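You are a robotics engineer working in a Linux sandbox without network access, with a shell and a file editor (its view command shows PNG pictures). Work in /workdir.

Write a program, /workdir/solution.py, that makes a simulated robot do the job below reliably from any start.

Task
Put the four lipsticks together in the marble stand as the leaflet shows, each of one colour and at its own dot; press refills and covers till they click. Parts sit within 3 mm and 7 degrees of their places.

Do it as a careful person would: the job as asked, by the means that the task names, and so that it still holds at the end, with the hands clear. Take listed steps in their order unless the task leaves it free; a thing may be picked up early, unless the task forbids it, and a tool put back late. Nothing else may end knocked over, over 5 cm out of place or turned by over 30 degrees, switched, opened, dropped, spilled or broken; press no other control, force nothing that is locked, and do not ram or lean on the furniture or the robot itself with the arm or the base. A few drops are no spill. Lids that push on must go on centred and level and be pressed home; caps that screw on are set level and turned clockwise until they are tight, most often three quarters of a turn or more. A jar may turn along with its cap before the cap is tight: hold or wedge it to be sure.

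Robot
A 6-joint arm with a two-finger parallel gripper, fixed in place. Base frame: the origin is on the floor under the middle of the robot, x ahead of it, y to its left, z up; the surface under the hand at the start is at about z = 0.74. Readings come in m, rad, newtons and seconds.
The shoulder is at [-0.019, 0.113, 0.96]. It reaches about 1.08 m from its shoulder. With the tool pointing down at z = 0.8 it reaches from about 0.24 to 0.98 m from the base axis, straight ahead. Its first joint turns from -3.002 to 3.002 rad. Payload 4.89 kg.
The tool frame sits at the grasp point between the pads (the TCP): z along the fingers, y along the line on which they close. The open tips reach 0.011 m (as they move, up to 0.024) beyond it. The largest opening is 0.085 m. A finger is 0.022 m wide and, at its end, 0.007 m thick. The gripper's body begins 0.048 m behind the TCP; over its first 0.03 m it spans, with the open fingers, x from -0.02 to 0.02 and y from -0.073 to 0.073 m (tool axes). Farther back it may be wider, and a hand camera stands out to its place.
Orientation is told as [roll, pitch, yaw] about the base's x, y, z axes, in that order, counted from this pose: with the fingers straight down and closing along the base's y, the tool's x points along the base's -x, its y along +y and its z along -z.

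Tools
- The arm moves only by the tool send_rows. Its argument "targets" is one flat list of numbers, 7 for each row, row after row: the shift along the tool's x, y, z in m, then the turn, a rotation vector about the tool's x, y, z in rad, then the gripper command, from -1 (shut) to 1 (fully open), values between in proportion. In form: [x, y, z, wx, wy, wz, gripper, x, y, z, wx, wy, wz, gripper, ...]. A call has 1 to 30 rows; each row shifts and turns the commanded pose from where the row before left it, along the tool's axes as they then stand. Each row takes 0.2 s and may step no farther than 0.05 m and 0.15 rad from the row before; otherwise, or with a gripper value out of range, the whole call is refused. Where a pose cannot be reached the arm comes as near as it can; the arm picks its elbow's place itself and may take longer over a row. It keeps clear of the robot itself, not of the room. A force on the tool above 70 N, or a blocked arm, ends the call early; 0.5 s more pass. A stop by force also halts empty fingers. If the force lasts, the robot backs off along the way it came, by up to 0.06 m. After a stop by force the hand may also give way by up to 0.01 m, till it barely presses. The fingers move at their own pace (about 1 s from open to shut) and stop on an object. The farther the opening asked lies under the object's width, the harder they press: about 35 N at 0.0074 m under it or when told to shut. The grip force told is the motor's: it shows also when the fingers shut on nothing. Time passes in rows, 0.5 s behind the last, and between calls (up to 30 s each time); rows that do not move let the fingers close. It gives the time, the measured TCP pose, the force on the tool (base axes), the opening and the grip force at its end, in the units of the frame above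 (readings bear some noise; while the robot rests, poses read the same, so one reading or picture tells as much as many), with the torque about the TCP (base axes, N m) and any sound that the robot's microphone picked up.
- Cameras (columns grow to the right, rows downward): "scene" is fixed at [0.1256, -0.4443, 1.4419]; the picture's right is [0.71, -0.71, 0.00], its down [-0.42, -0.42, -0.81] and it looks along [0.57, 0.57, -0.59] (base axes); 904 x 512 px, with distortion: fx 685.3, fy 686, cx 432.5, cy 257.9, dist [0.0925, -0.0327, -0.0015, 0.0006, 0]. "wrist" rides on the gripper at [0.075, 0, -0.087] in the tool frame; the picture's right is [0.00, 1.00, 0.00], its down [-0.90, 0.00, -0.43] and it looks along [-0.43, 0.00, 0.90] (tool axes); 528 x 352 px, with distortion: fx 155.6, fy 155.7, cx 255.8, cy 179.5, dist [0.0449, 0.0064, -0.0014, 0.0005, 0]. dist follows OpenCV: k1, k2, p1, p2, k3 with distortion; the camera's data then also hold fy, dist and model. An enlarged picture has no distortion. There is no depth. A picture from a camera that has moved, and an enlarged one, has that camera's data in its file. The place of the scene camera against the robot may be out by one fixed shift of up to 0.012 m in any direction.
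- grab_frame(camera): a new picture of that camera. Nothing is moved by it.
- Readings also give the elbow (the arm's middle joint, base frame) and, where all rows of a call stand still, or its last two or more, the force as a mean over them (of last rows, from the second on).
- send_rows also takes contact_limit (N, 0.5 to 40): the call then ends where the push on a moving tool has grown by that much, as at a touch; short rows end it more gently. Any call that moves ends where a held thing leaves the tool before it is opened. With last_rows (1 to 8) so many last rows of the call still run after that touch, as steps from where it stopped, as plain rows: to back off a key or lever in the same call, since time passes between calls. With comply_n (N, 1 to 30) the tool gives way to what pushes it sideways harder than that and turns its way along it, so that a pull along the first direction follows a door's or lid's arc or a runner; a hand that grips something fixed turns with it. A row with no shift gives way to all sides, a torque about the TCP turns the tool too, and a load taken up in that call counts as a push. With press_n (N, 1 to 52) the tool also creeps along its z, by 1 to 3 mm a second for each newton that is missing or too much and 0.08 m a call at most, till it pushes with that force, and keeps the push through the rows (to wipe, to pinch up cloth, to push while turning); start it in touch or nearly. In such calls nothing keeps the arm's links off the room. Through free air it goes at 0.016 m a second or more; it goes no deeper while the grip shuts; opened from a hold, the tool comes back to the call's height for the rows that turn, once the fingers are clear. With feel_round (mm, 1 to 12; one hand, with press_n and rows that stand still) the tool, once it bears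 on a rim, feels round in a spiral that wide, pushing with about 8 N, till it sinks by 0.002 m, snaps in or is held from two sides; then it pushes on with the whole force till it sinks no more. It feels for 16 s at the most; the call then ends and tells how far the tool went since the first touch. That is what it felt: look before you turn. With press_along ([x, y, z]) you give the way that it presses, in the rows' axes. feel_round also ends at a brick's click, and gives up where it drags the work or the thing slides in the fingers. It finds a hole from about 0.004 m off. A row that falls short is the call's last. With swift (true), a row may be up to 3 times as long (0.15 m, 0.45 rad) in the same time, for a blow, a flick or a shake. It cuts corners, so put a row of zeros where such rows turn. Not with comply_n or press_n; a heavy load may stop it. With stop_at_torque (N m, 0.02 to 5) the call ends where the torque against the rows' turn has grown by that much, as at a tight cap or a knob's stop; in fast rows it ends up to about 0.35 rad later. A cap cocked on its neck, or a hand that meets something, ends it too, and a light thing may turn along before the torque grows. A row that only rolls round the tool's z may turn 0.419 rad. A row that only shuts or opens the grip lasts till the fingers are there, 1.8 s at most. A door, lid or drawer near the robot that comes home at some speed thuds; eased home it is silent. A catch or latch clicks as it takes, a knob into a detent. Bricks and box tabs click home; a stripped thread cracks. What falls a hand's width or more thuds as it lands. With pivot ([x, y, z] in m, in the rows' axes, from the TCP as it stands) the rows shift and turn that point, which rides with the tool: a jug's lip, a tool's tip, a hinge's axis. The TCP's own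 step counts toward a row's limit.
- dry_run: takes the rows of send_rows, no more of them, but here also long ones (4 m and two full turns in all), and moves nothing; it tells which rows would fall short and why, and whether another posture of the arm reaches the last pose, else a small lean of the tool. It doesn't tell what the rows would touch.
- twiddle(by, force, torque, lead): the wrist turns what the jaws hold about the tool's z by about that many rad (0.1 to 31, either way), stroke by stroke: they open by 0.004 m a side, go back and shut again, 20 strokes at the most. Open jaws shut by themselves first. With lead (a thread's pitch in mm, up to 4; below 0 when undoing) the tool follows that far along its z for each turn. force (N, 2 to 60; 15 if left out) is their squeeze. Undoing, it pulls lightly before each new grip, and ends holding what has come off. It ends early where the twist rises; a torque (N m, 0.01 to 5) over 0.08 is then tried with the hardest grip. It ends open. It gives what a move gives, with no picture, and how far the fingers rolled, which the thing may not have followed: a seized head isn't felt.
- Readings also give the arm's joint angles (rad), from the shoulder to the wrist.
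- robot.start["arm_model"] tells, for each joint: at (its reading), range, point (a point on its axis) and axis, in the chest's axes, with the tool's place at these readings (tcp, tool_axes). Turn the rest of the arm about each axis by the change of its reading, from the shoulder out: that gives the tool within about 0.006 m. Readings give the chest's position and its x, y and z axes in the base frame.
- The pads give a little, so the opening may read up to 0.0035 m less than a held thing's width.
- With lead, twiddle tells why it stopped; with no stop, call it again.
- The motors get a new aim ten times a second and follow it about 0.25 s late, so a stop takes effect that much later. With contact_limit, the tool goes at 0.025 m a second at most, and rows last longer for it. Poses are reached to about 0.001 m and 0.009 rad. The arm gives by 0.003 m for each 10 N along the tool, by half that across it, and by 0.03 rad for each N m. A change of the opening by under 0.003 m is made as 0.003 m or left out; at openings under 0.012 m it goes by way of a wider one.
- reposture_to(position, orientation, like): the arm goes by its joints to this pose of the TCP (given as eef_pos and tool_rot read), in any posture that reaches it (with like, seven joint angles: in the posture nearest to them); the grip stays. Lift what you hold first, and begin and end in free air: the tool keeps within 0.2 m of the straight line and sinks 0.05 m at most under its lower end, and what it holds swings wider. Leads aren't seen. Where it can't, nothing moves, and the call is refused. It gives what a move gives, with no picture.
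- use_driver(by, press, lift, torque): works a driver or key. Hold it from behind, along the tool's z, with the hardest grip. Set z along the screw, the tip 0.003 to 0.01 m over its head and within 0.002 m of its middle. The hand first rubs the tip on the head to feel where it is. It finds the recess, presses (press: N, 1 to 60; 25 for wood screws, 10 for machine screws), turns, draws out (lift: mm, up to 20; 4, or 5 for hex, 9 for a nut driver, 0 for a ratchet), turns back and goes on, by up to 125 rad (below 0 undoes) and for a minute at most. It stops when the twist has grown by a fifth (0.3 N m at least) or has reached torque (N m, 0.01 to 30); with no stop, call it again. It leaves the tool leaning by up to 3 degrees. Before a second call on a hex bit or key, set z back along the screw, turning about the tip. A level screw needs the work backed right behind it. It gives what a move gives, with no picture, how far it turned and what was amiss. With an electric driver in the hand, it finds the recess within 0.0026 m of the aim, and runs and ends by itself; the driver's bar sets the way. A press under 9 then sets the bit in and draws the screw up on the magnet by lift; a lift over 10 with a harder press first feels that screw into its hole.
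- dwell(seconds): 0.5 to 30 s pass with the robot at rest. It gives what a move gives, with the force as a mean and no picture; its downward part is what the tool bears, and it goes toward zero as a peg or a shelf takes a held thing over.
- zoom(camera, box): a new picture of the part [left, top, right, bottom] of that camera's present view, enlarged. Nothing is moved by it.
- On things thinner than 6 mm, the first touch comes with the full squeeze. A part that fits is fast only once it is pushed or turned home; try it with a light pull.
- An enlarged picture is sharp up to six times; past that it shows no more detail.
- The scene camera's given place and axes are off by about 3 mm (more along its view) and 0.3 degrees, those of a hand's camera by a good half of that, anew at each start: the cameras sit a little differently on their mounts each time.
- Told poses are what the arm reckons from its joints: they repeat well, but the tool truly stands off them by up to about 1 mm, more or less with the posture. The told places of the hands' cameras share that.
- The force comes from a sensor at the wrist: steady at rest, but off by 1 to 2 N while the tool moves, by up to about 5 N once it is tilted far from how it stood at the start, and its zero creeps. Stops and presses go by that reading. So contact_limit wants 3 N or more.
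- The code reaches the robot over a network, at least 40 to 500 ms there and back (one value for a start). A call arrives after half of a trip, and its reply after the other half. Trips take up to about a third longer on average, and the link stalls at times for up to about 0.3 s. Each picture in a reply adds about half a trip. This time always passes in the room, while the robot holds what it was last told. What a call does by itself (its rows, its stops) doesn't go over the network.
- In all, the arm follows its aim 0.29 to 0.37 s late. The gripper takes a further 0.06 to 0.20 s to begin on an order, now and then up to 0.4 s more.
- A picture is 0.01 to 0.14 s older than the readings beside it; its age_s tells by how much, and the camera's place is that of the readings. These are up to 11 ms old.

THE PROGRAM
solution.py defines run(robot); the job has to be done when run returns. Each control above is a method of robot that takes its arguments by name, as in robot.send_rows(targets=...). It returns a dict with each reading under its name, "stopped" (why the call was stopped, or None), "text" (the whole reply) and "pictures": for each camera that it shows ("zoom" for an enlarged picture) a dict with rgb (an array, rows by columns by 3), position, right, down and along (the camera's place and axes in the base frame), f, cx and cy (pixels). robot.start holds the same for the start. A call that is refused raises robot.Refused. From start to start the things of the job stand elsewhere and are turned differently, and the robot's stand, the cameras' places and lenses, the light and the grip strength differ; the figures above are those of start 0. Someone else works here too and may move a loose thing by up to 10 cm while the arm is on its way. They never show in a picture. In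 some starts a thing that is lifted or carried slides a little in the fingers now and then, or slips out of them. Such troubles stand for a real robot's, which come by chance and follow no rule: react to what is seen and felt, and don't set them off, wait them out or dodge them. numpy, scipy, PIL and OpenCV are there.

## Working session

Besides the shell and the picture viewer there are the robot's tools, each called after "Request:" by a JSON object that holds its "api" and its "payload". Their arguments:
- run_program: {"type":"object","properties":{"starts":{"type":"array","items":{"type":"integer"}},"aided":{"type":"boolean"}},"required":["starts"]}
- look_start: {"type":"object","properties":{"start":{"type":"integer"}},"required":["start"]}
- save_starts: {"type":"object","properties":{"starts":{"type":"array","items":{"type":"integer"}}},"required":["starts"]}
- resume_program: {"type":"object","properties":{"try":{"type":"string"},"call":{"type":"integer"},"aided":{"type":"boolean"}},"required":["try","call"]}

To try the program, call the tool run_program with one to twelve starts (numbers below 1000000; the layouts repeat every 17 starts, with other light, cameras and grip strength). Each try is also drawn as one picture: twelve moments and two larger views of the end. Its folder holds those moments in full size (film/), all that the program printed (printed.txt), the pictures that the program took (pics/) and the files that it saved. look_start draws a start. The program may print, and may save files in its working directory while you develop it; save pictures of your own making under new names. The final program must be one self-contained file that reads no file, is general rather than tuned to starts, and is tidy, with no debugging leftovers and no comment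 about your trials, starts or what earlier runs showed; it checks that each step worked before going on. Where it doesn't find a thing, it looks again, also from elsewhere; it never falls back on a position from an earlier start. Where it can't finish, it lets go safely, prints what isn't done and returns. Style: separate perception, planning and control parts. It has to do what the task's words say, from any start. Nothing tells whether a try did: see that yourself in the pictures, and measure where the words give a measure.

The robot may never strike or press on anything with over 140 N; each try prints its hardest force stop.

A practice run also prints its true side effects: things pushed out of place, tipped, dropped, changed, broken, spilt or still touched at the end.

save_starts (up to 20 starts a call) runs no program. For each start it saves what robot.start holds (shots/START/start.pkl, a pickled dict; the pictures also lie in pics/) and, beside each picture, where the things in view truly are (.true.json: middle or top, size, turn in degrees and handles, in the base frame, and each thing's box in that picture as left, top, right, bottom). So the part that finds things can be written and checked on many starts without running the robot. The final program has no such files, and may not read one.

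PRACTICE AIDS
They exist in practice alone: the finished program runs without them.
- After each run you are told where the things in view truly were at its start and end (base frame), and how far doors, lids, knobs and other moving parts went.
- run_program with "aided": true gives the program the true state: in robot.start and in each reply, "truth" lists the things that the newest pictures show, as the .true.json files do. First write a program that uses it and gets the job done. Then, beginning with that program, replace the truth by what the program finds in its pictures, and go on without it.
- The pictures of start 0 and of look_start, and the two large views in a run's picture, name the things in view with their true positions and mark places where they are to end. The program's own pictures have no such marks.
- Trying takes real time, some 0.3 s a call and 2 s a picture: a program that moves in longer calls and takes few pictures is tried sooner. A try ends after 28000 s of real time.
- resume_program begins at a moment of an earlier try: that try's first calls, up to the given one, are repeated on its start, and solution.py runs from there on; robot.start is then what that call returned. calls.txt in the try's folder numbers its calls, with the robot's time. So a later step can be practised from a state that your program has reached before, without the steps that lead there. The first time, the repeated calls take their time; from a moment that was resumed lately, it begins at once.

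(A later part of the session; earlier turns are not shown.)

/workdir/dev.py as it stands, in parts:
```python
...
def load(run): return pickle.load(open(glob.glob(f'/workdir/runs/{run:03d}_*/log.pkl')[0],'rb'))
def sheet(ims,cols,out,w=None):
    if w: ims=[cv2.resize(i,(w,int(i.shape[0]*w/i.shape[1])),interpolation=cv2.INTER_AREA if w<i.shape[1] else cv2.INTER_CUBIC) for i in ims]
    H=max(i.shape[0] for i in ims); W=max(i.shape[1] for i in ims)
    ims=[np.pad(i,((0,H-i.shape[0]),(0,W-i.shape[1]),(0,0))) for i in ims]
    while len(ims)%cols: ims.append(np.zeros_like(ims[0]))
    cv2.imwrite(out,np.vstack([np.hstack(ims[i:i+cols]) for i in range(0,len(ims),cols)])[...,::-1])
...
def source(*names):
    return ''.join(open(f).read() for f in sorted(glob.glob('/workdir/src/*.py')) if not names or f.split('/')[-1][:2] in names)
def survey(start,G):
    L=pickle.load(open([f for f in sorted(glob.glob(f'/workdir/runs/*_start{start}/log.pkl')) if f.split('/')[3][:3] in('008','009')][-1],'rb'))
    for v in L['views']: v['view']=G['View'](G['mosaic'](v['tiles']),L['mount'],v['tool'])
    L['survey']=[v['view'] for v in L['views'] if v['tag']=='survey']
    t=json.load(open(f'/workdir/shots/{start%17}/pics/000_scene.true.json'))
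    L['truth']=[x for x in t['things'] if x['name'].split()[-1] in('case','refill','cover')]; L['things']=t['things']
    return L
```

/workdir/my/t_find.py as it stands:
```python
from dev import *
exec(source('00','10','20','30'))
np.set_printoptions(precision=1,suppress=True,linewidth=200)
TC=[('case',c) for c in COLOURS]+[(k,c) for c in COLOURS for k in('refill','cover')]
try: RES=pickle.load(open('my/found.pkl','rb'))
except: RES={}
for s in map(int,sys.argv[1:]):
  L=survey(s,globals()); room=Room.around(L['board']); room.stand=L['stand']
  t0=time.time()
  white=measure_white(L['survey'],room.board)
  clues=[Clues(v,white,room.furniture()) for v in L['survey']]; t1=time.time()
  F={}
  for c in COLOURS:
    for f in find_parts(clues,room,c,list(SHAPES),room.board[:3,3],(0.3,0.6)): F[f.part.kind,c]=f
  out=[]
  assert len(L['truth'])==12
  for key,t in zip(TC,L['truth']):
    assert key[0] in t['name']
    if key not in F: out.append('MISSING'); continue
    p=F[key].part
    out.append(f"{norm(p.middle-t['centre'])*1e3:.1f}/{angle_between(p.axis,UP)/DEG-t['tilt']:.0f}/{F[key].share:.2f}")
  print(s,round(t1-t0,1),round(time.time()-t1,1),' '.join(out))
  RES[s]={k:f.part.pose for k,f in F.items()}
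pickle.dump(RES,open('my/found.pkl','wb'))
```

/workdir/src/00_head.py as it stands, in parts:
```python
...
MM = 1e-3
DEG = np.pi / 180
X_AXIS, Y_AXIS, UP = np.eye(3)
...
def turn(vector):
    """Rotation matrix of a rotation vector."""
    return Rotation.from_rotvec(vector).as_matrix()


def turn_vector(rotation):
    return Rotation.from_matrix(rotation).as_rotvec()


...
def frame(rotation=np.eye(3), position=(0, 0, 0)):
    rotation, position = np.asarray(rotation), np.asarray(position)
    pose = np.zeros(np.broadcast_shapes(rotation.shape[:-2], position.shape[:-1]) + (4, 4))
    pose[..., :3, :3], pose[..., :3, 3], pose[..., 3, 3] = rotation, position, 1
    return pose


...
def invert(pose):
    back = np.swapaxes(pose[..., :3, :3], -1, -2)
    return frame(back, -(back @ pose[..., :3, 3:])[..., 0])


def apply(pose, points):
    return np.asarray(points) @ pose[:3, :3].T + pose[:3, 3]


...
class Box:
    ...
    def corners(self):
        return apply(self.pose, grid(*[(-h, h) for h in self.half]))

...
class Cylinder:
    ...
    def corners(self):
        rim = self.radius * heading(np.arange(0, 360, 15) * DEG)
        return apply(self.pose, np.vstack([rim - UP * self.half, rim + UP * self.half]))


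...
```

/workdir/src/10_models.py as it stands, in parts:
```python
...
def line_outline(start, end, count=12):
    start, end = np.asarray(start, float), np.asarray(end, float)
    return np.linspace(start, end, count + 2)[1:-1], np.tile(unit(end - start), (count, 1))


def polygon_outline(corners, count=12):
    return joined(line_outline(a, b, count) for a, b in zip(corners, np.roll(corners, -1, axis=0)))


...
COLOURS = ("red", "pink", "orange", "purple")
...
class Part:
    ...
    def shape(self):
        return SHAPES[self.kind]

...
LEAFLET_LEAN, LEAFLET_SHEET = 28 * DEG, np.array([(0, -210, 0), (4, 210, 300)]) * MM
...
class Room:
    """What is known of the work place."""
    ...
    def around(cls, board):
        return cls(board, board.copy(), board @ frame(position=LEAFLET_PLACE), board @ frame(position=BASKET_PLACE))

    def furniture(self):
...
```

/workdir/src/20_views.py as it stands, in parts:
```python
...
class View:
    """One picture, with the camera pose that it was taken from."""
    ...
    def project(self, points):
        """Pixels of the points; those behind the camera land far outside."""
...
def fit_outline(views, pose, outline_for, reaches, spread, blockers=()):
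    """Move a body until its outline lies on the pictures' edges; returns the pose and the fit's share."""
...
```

```bash
cd /workdir && ./py my/t_find.py 9 10 11 12 13 14 15 16
```

```text
9 2.0 3.1 2.1/1/0.69 2.7/1/0.60 2.2/1/0.77 3.0/1/0.60 3.1/1/0.78 1.9/1/0.89 3.4/-1/0.73 3.5/-2/0.77 2.6/-0/0.64 2.4/0/0.99 2.6/-0/0.71 2.2/-0/0.87
10 2.0 2.7 0.9/1/0.75 0.6/1/0.84 0.7/1/0.72 0.9/2/0.73 2.0/-2/0.73 0.5/-0/0.77 2.1/1/0.82 2.1/1/0.72 0.7/-2/0.66 0.5/-1/0.78 0.8/-1/0.63 1.2/2/0.80
11 2.0 3.3 1.4/1/0.63 1.5/1/0.77 1.2/3/0.98 0.8/-0/0.74 2.7/-1/0.38 1.6/0/0.72 1.6/-2/0.53 0.6/-1/0.71 2.0/-1/0.73 0.8/0/0.87 1.4/0/0.51 0.7/-0/0.82
12 1.9 3.1 1.1/-0/0.74 1.0/1/0.60 1.3/1/0.54 1.3/1/0.82 1.6/-0/0.72 1.2/0/0.87 1.1/-3/0.71 1.8/0/0.87 1.2/-4/0.70 0.7/-1/0.90 1.8/-3/0.60 1.4/1/0.89
13 1.8 3.0 1.5/1/0.61 1.0/1/0.77 1.9/0/0.88 1.4/1/0.56 1.8/-4/0.65 3.0/1/0.70 1.6/0/0.74 1.9/-1/0.85 2.3/-1/0.58 1.8/1/0.83 1.3/-1/0.68 0.8/1/0.88
14 1.9 3.2 0.9/1/0.85 1.1/1/0.53 1.0/0/0.79 1.3/0/0.67 1.2/-2/0.80 2.4/0/0.62 2.1/2/0.73 0.4/0/0.82 0.6/-3/0.66 0.6/-2/0.92 0.9/2/0.53 1.2/-0/0.90
15 1.9 3.1 0.9/-1/0.80 1.4/1/0.67 1.2/1/0.68 0.6/-0/0.91 2.1/-1/0.73 1.0/-1/0.72 1.6/-1/0.78 2.5/1/0.75 2.4/1/0.71 0.6/-0/0.85 1.2/1/0.61 1.3/2/0.86
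16 1.9 3.2 2.5/1/0.65 1.7/2/0.64 1.8/1/0.64 2.2/1/0.80 2.1/-0/0.70 2.8/0/0.77 1.6/-5/0.54 2.1/0/0.82 2.5/1/0.44 4.2/-9/0.84 2.6/1/0.71 5.5/5/0.76
```

```bash
cd /workdir && cat > my/lf.py <<'E'
from dev import *
exec(source('00','10','20','30'))
np.set_printoptions(precision=1,suppress=True,linewidth=200)
for s in range(17):
  T={}
  for f in glob.glob(f'shots/{s}/pics/*.true.json'):
    for t in json.load(open(f))['things']: T[t['name']]=t
  b=T['lipstick work board']; B=frame(turn(UP*(b['yaw']+90)*DEG),(*b['centre'][:2],.74))
  print(s,[(n.split()[-1],(apply(invert(B),T[n]['centre'])*1e3).round().tolist(),T[n]['yaw']-b['yaw'])+((T[n]['size'],) if s==0 else ()) for n in('lipstick leaflet','washing basket') if n in T])
L=survey(1,globals()); room=Room.around(L['board'])
ims=[]
for v in ([v['view'] for v in L['views'] if v['tag']=='leaflet'][0],View(L['start']['pictures']['scene']),L['survey'][3],L['survey'][4]):
  im=np.uint8(v.rgb).copy()
  for b in room.furniture()[-3:]:
    c=b.corners()
    for i in range(8):
      for k in(1,2,4):
        if not i&k:
          p=v.project(np.linspace(c[i],c[i|k],10)); cv2.polylines(im,[np.int32(p)],False,(0,255,0),1)
  ims.append(im if im.shape[1]<1200 else im[:,600:])
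sheet(ims,2,'my/a.png',800)
E
./py my/lf.py
```

```text
Traceback (most recent call last):
  File "/workdir/my/lf.py", line 8, in <module>
    b=T['lipstick work board']; B=frame(turn(UP*(b['yaw']+90)*DEG),(*b['centre'][:2],.74))
      ~^^^^^^^^^^^^^^^^^^^^^^^
KeyError: 'lipstick work board'
```

View /workdir/my/a.png

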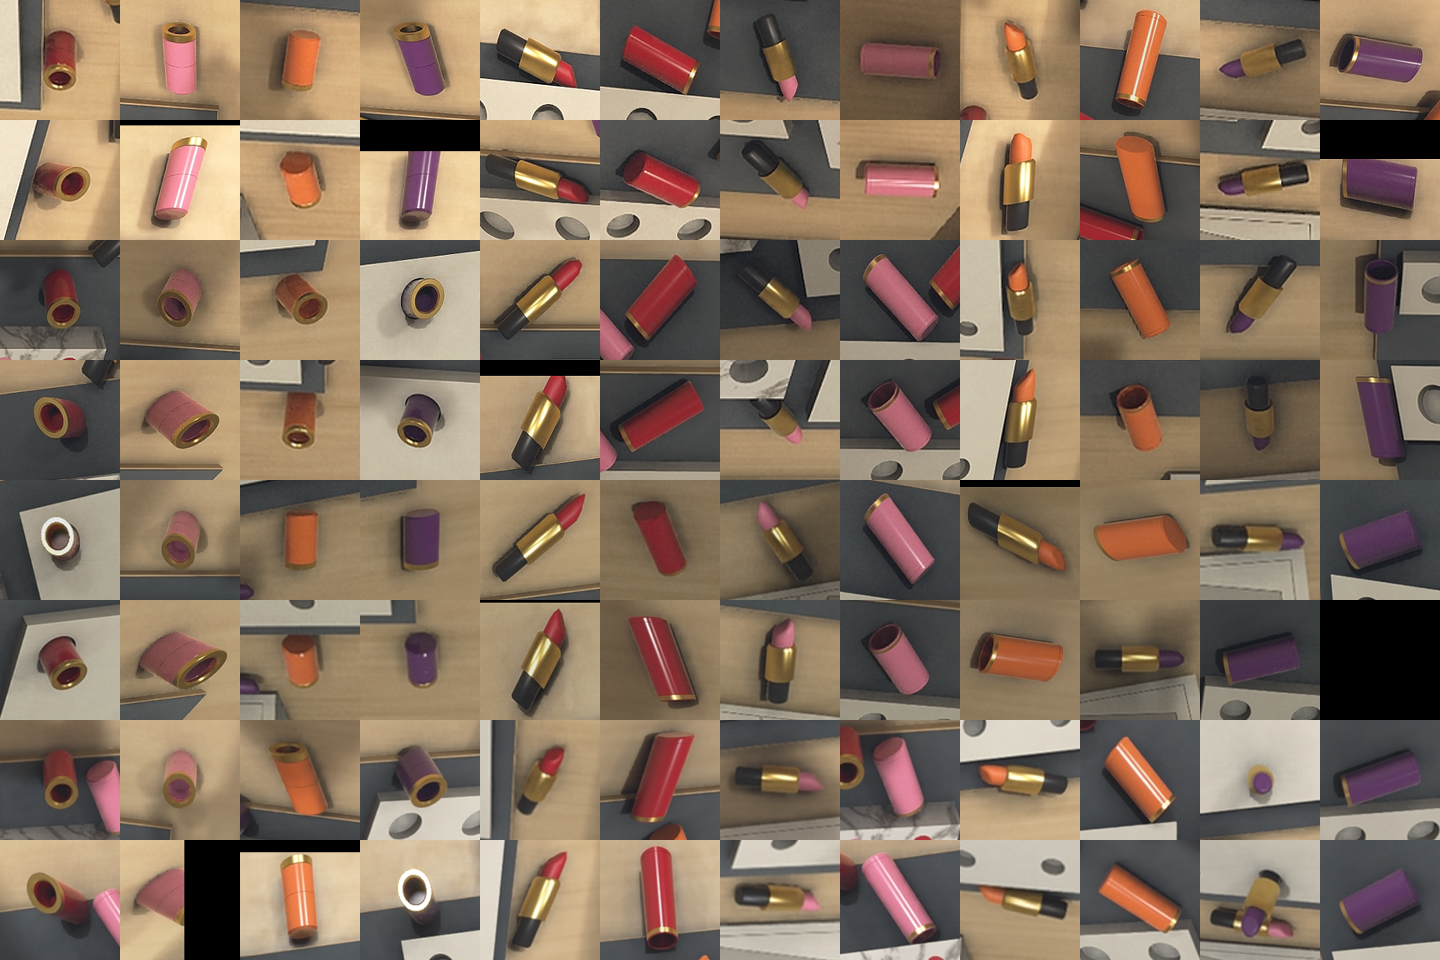

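```bash
cd /workdir && cat > my/mkboards.py <<'E'
from dev import *
exec(source('00','10','20','30'))
R={}
for s in range(17):
  L=survey(s,globals()); R[s]=dict(board=L['board'],stand=L['stand'],told=L['told'],mount=L['mount'],chest=L['start']['chest position'],p0=L['start']['arm_model']['point'][0],eef=L['start']['eef_pos'])
pickle.dump(R,open('my/boards.pkl','wb'))
E
./py my/mkboards.py; python3 - <<'E'
s=open('/workdir/my/lf.py').read()
s=s.replace("b=T['lipstick work board']; B=frame(turn(UP*(b['yaw']+90)*DEG),(*b['centre'][:2],.74))","B=pickle.load(open('my/boards.pkl','rb'))[s]['board']; b={'yaw':round(np.arctan2(B[1,0],B[0,0])/DEG)-90}")
open('/workdir/my/lf.py','w').write(s)
E
./py my/lf.py
```

```text
0 []
1 []
2 []
3 []
4 []
5 []
6 []
7 []
8 []
9 []
10 []
11 []
12 []
13 []
14 []
15 []
16 [('leaflet', [256.0, 1.0, 134.0], 0.0)]
```

View /workdir/my/a.png

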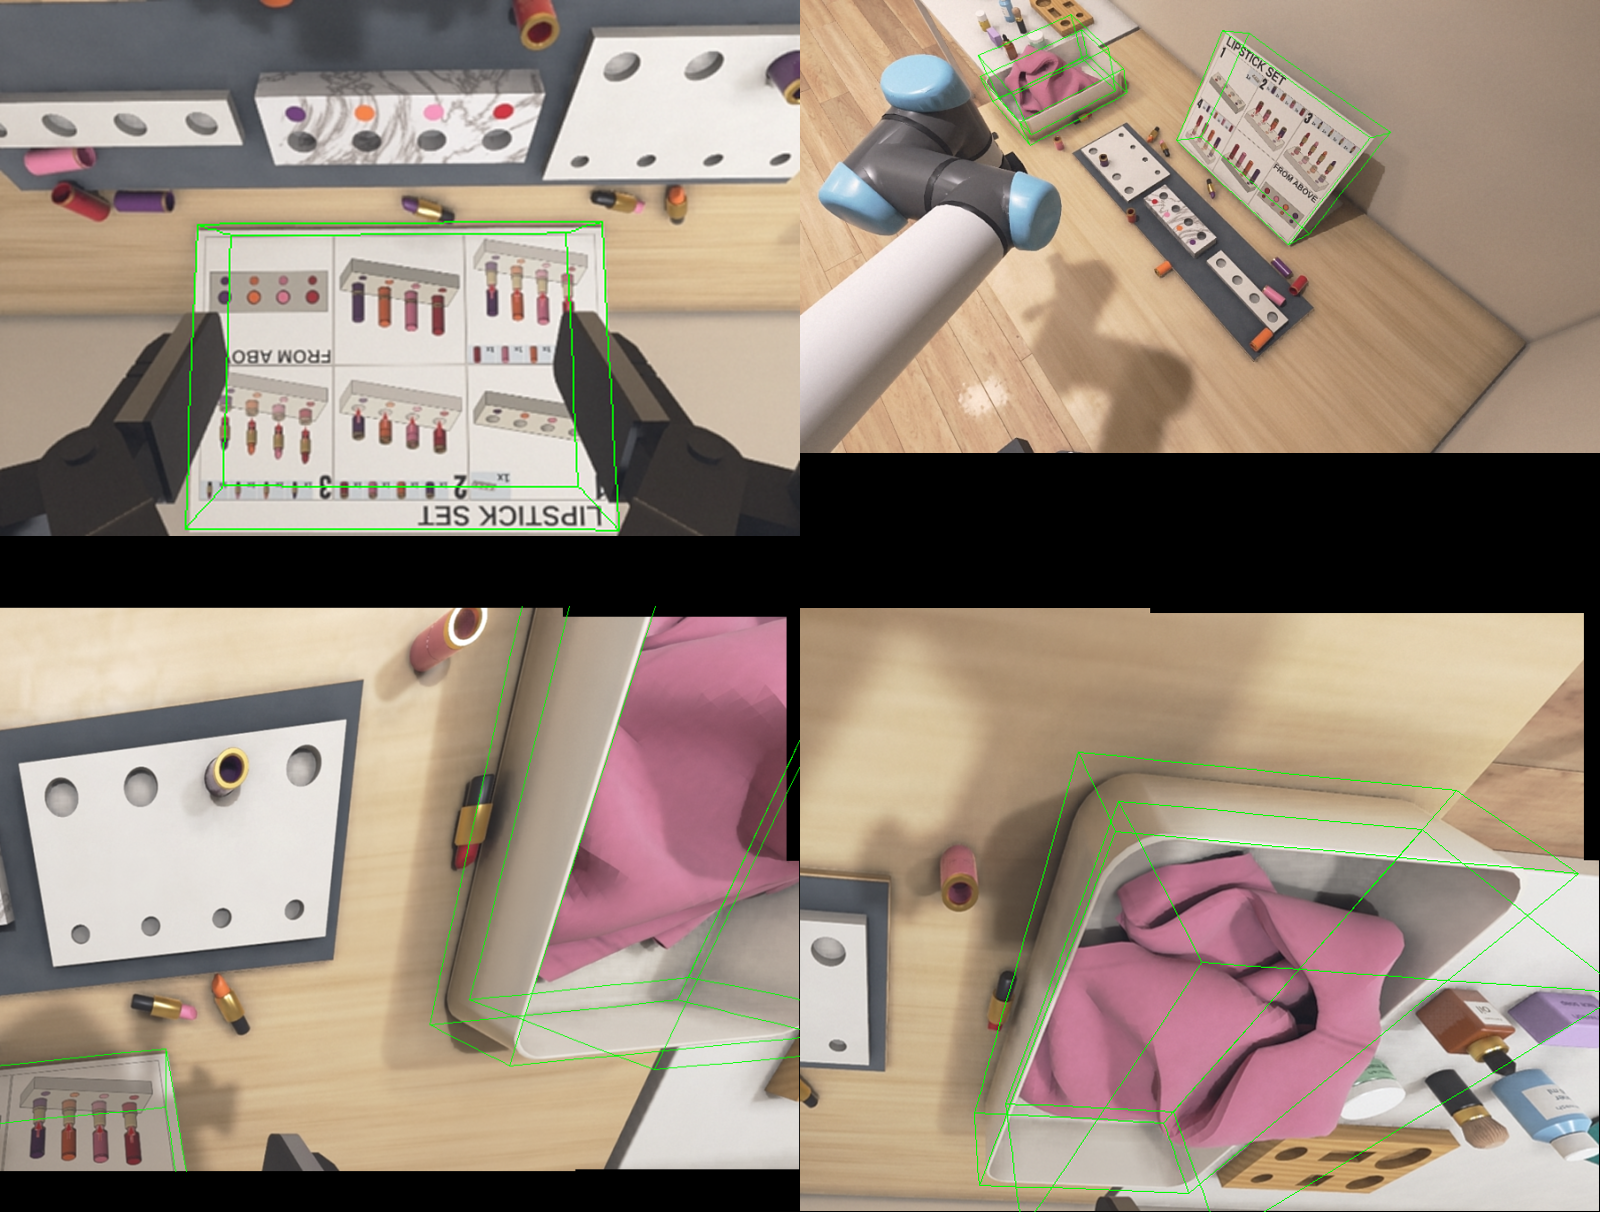

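```bash
cd /workdir && grep -A12 -h '"lipstick leaflet"' shots/16/pics/*.true.json | tr -d ' \n' | head -c 400
```

```text
{"time_s":0.0,"things":[{"name":"lipstickcase","centre":[0.377,0.726,0.758],"size":[0.021,0.021,0.036],"yaw":-160.0,"tilt":0,"foot_top_z":[0.74,0.776],"box":[229,341,250,371]},{"name":"lipstickcase","centre":[0.2,0.634,0.766],"size":[0.021,0.021,0.036],"yaw":-128.0,"tilt":0,"foot_top_z":[0.748,0.784],"box":[313,424,335,459]},{"name":"lipstickcase","centre":[0.228,0.583,0.758],"size":[0.021,0.021,0
```

```bash
cd /workdir && cat > my/lf2.py <<'E'
from dev import *
exec(source('00','10','20','30'))
np.set_printoptions(precision=1,suppress=True,linewidth=200)
TC=[('case',c) for c in COLOURS]+[(k,c) for c in COLOURS for k in('refill','cover')]
RES=pickle.load(open('my/found.pkl','rb'))
for s in (0,1,2,5,7,11,16):
  L=survey(s,globals()); room=Room.around(L['board']); B=room.board
  vs=[v['view'] for v in L['views'] if v['tag'] in('leaflet','survey','wide')]
  out=[]
  for a,b in (((-120,-102.5,80),(120,-102.5,80)),((-120,-102.5,0),(120,-102.5,0)),((-160,-70,80),(-160,60,80)),((160,-70,80),(160,60,80))):
    o=line_outline(np.array(a)*MM,np.array(b)*MM,30)
    P=B@frame(position=(0,.549,0))
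    T,sh=fit_outline(vs,P,lambda e:o,[6,4,3,2,1.5],np.array([.01,.01,.01,1e-5,1e-5,1e-5]))
    out.append(f"{(invert(P)@T)[:3,3]*1e3} {sh:.2f}")
  sheet_=frame(turn(Y_AXIS*LEAFLET_LEAN))
  o=polygon_outline(apply(sheet_,np.array([(0,-210,3),(0,210,3),(0,210,297),(0,-210,297)])*MM),30)
  T,sh=fit_outline(vs,room.leaflet,lambda e:o,[20,12,8,5,3,2],np.array([.02,.02,.003,1e-5,.03,.03]))
  E=invert(B)@T
  dz=np.mean([ (Part(*k,RES[s][k]).middle-t['centre']) for k,t in zip(TC,L['truth'])],0)*1e3
  print(s,' '.join(out),'| leaf',E[:3,3]*1e3,turn_vector(E[:3,:3])/DEG,round(sh,2),'| parts',dz,round((B[2,3]-.74)*1e3,1))
E
./py my/lf2.py
```

```text
0 [ 0.   2.2 -0.3] 0.98 [0.  5.5 0.8] 0.90 [ 1.7 -0.   0.7] 1.00 [-1.6  0.   0.2] 0.97 | leaf [149.4 -15.8   3.3] [-0.   2.  -0.4] 1.0 | parts [ 0.5 -0.1 -0.4] -0.9
1 [ 0.   4.1 -1.6] 0.83 [ 0.   6.6 -1. ] 0.62 [ 2.7 -0.   1.2] 1.00 [ 1.1 -0.  -2.8] 0.99 | leaf [156.8   0.    3.2] [0.  2.1 0.1] 0.91 | parts [ 1.5  0.6 -0.4] -0.0
2 [0.  1.9 0.4] 0.97 [-0.   5.1  0.4] 0.84 [1.5 0.  0.6] 1.00 [ 1.  0. -3.] 0.93 | leaf [154.7   3.    2.4] [-0.1  1.8 -1.4] 0.58 | parts [ 0.  -0.7 -1. ] -1.5
5 [ 0.   3.4 -1.4] 0.96 [-0.   6.1 -0.7] 0.74 [ 2.2 -0.   0.9] 1.00 [-0.5 -0.  -1.9] 0.90 | leaf [156.8   0.1   3.2] [-0.   2.1  0. ] 0.98 | parts [ 0.2  0.3 -0.9] -1.0
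7 [ 0.   3.7 -1.5] 0.88 [-0.   6.2 -1. ] 0.95 [ 2.9 -0.   1.2] 1.00 [ 0.7 -0.  -3. ] 0.99 | leaf [142.9  16.4   3. ] [-0.1 12.  -0.3] 0.66 | parts [-0.3  0.2 -0.9] -0.8
11 [ 0.   2.8 -0.8] 0.96 [ 0.   6.5 -0.6] 0.87 [ 1.8 -0.   0.7] 1.00 [-1.8  0.   0.8] 0.90 | leaf [157.2  -0.2   2.7] [-0.   1.6 -0. ] 1.0 | parts [ 0.7  0.2 -0.7] -0.8
16 [-0.   2.7 -2.4] 0.68 [ 0.   5.3 -0.9] 0.88 [ 1.9 -0.   0.8] 1.00 [-1.2 -0.  -2.2] 0.78 | leaf [156.8  -0.7   3.1] [0.  2.  0.1] 0.91 | parts [ 1.1 -1.6 -1.5] -1.1
```

```bash
cd /workdir && cat > my/lf3.py <<'E'
from dev import *
exec(source('00','10','20','30'))
np.set_printoptions(precision=1,suppress=True,linewidth=200)
ims=[]
for s in range(17):
  L=survey(s,globals()); room=Room.around(L['board']); B=room.board
  vs=[v['view'] for v in L['views'] if v['tag'] in('leaflet','survey','wide')]
  sheet_=frame(turn(Y_AXIS*30*DEG),(0,0,.003))
  o=polygon_outline(apply(sheet_,np.array([(0,-210,3),(0,210,3),(0,210,297),(0,-210,297)])*MM),30)
  T,sh=fit_outline(vs,room.leaflet,lambda e:o,[20,12,8,5,3,2],np.array([.02,.02,.0001,1e-5,1e-5,.03]))
  E=invert(B)@T
  print(s,E[:3,3]*1e3,turn_vector(E[:3,:3])/DEG,round(sh,2))
  if sh<.8:
    for v in (vs[-3],vs[0]):
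      im=np.uint8(v.rgb).copy()
      for p in v.project(apply(T,o[0])): cv2.circle(im,tuple(int(x) for x in p),1,(0,255,0),-1)
      ims.append(im)
if ims: sheet(ims[:6],3,'my/a.png',520)
E
./py my/lf3.py
```

```text
0 [149.5 -15.8   0.2] [-0.  -0.  -0.4] 1.0
1 [156.9   0.    0. ] [0.  0.  0.1] 0.91
2 [154.2   3.1  -0.1] [ 0.   0.  -1.3] 0.58
3 [157.3  14.8  -0.1] [-0.   0.   0.5] 1.0
4 [156.6  -0.2  -0.3] [-0.   0.  -0.1] 1.0
5 [156.9   0.1   0.1] [-0.  0.  0.] 0.98
6 [148.5  -1.7   0. ] [0.  0.  1.4] 0.6
7 [143.2  15.6  -0. ] [-0.   0.  -0.2] 0.79
8 [144.4 -18.8  -0.3] [-0.   0.   0.4] 0.97
9 [156.9   0.1  -0. ] [0. 0. 0.] 1.0
10 [156.7  -0.1  -0.2] [-0.  0. -0.] 1.0
11 [157.   -0.2  -0. ] [-0. -0. -0.] 1.0
12 [156.7   0.   -0.3] [-0.  0. -0.] 1.0
13 [156.5  -0.2  -0.4] [-0.   0.  -0.1] 0.97
14 [156.8  -0.1  -0.2] [-0.   0.  -0.1] 0.99
15 [156.7  -0.1  -0.1] [-0. -0. -0.] 1.0
16 [156.8  -0.7   0. ] [-0.   0.   0.1] 0.91
```

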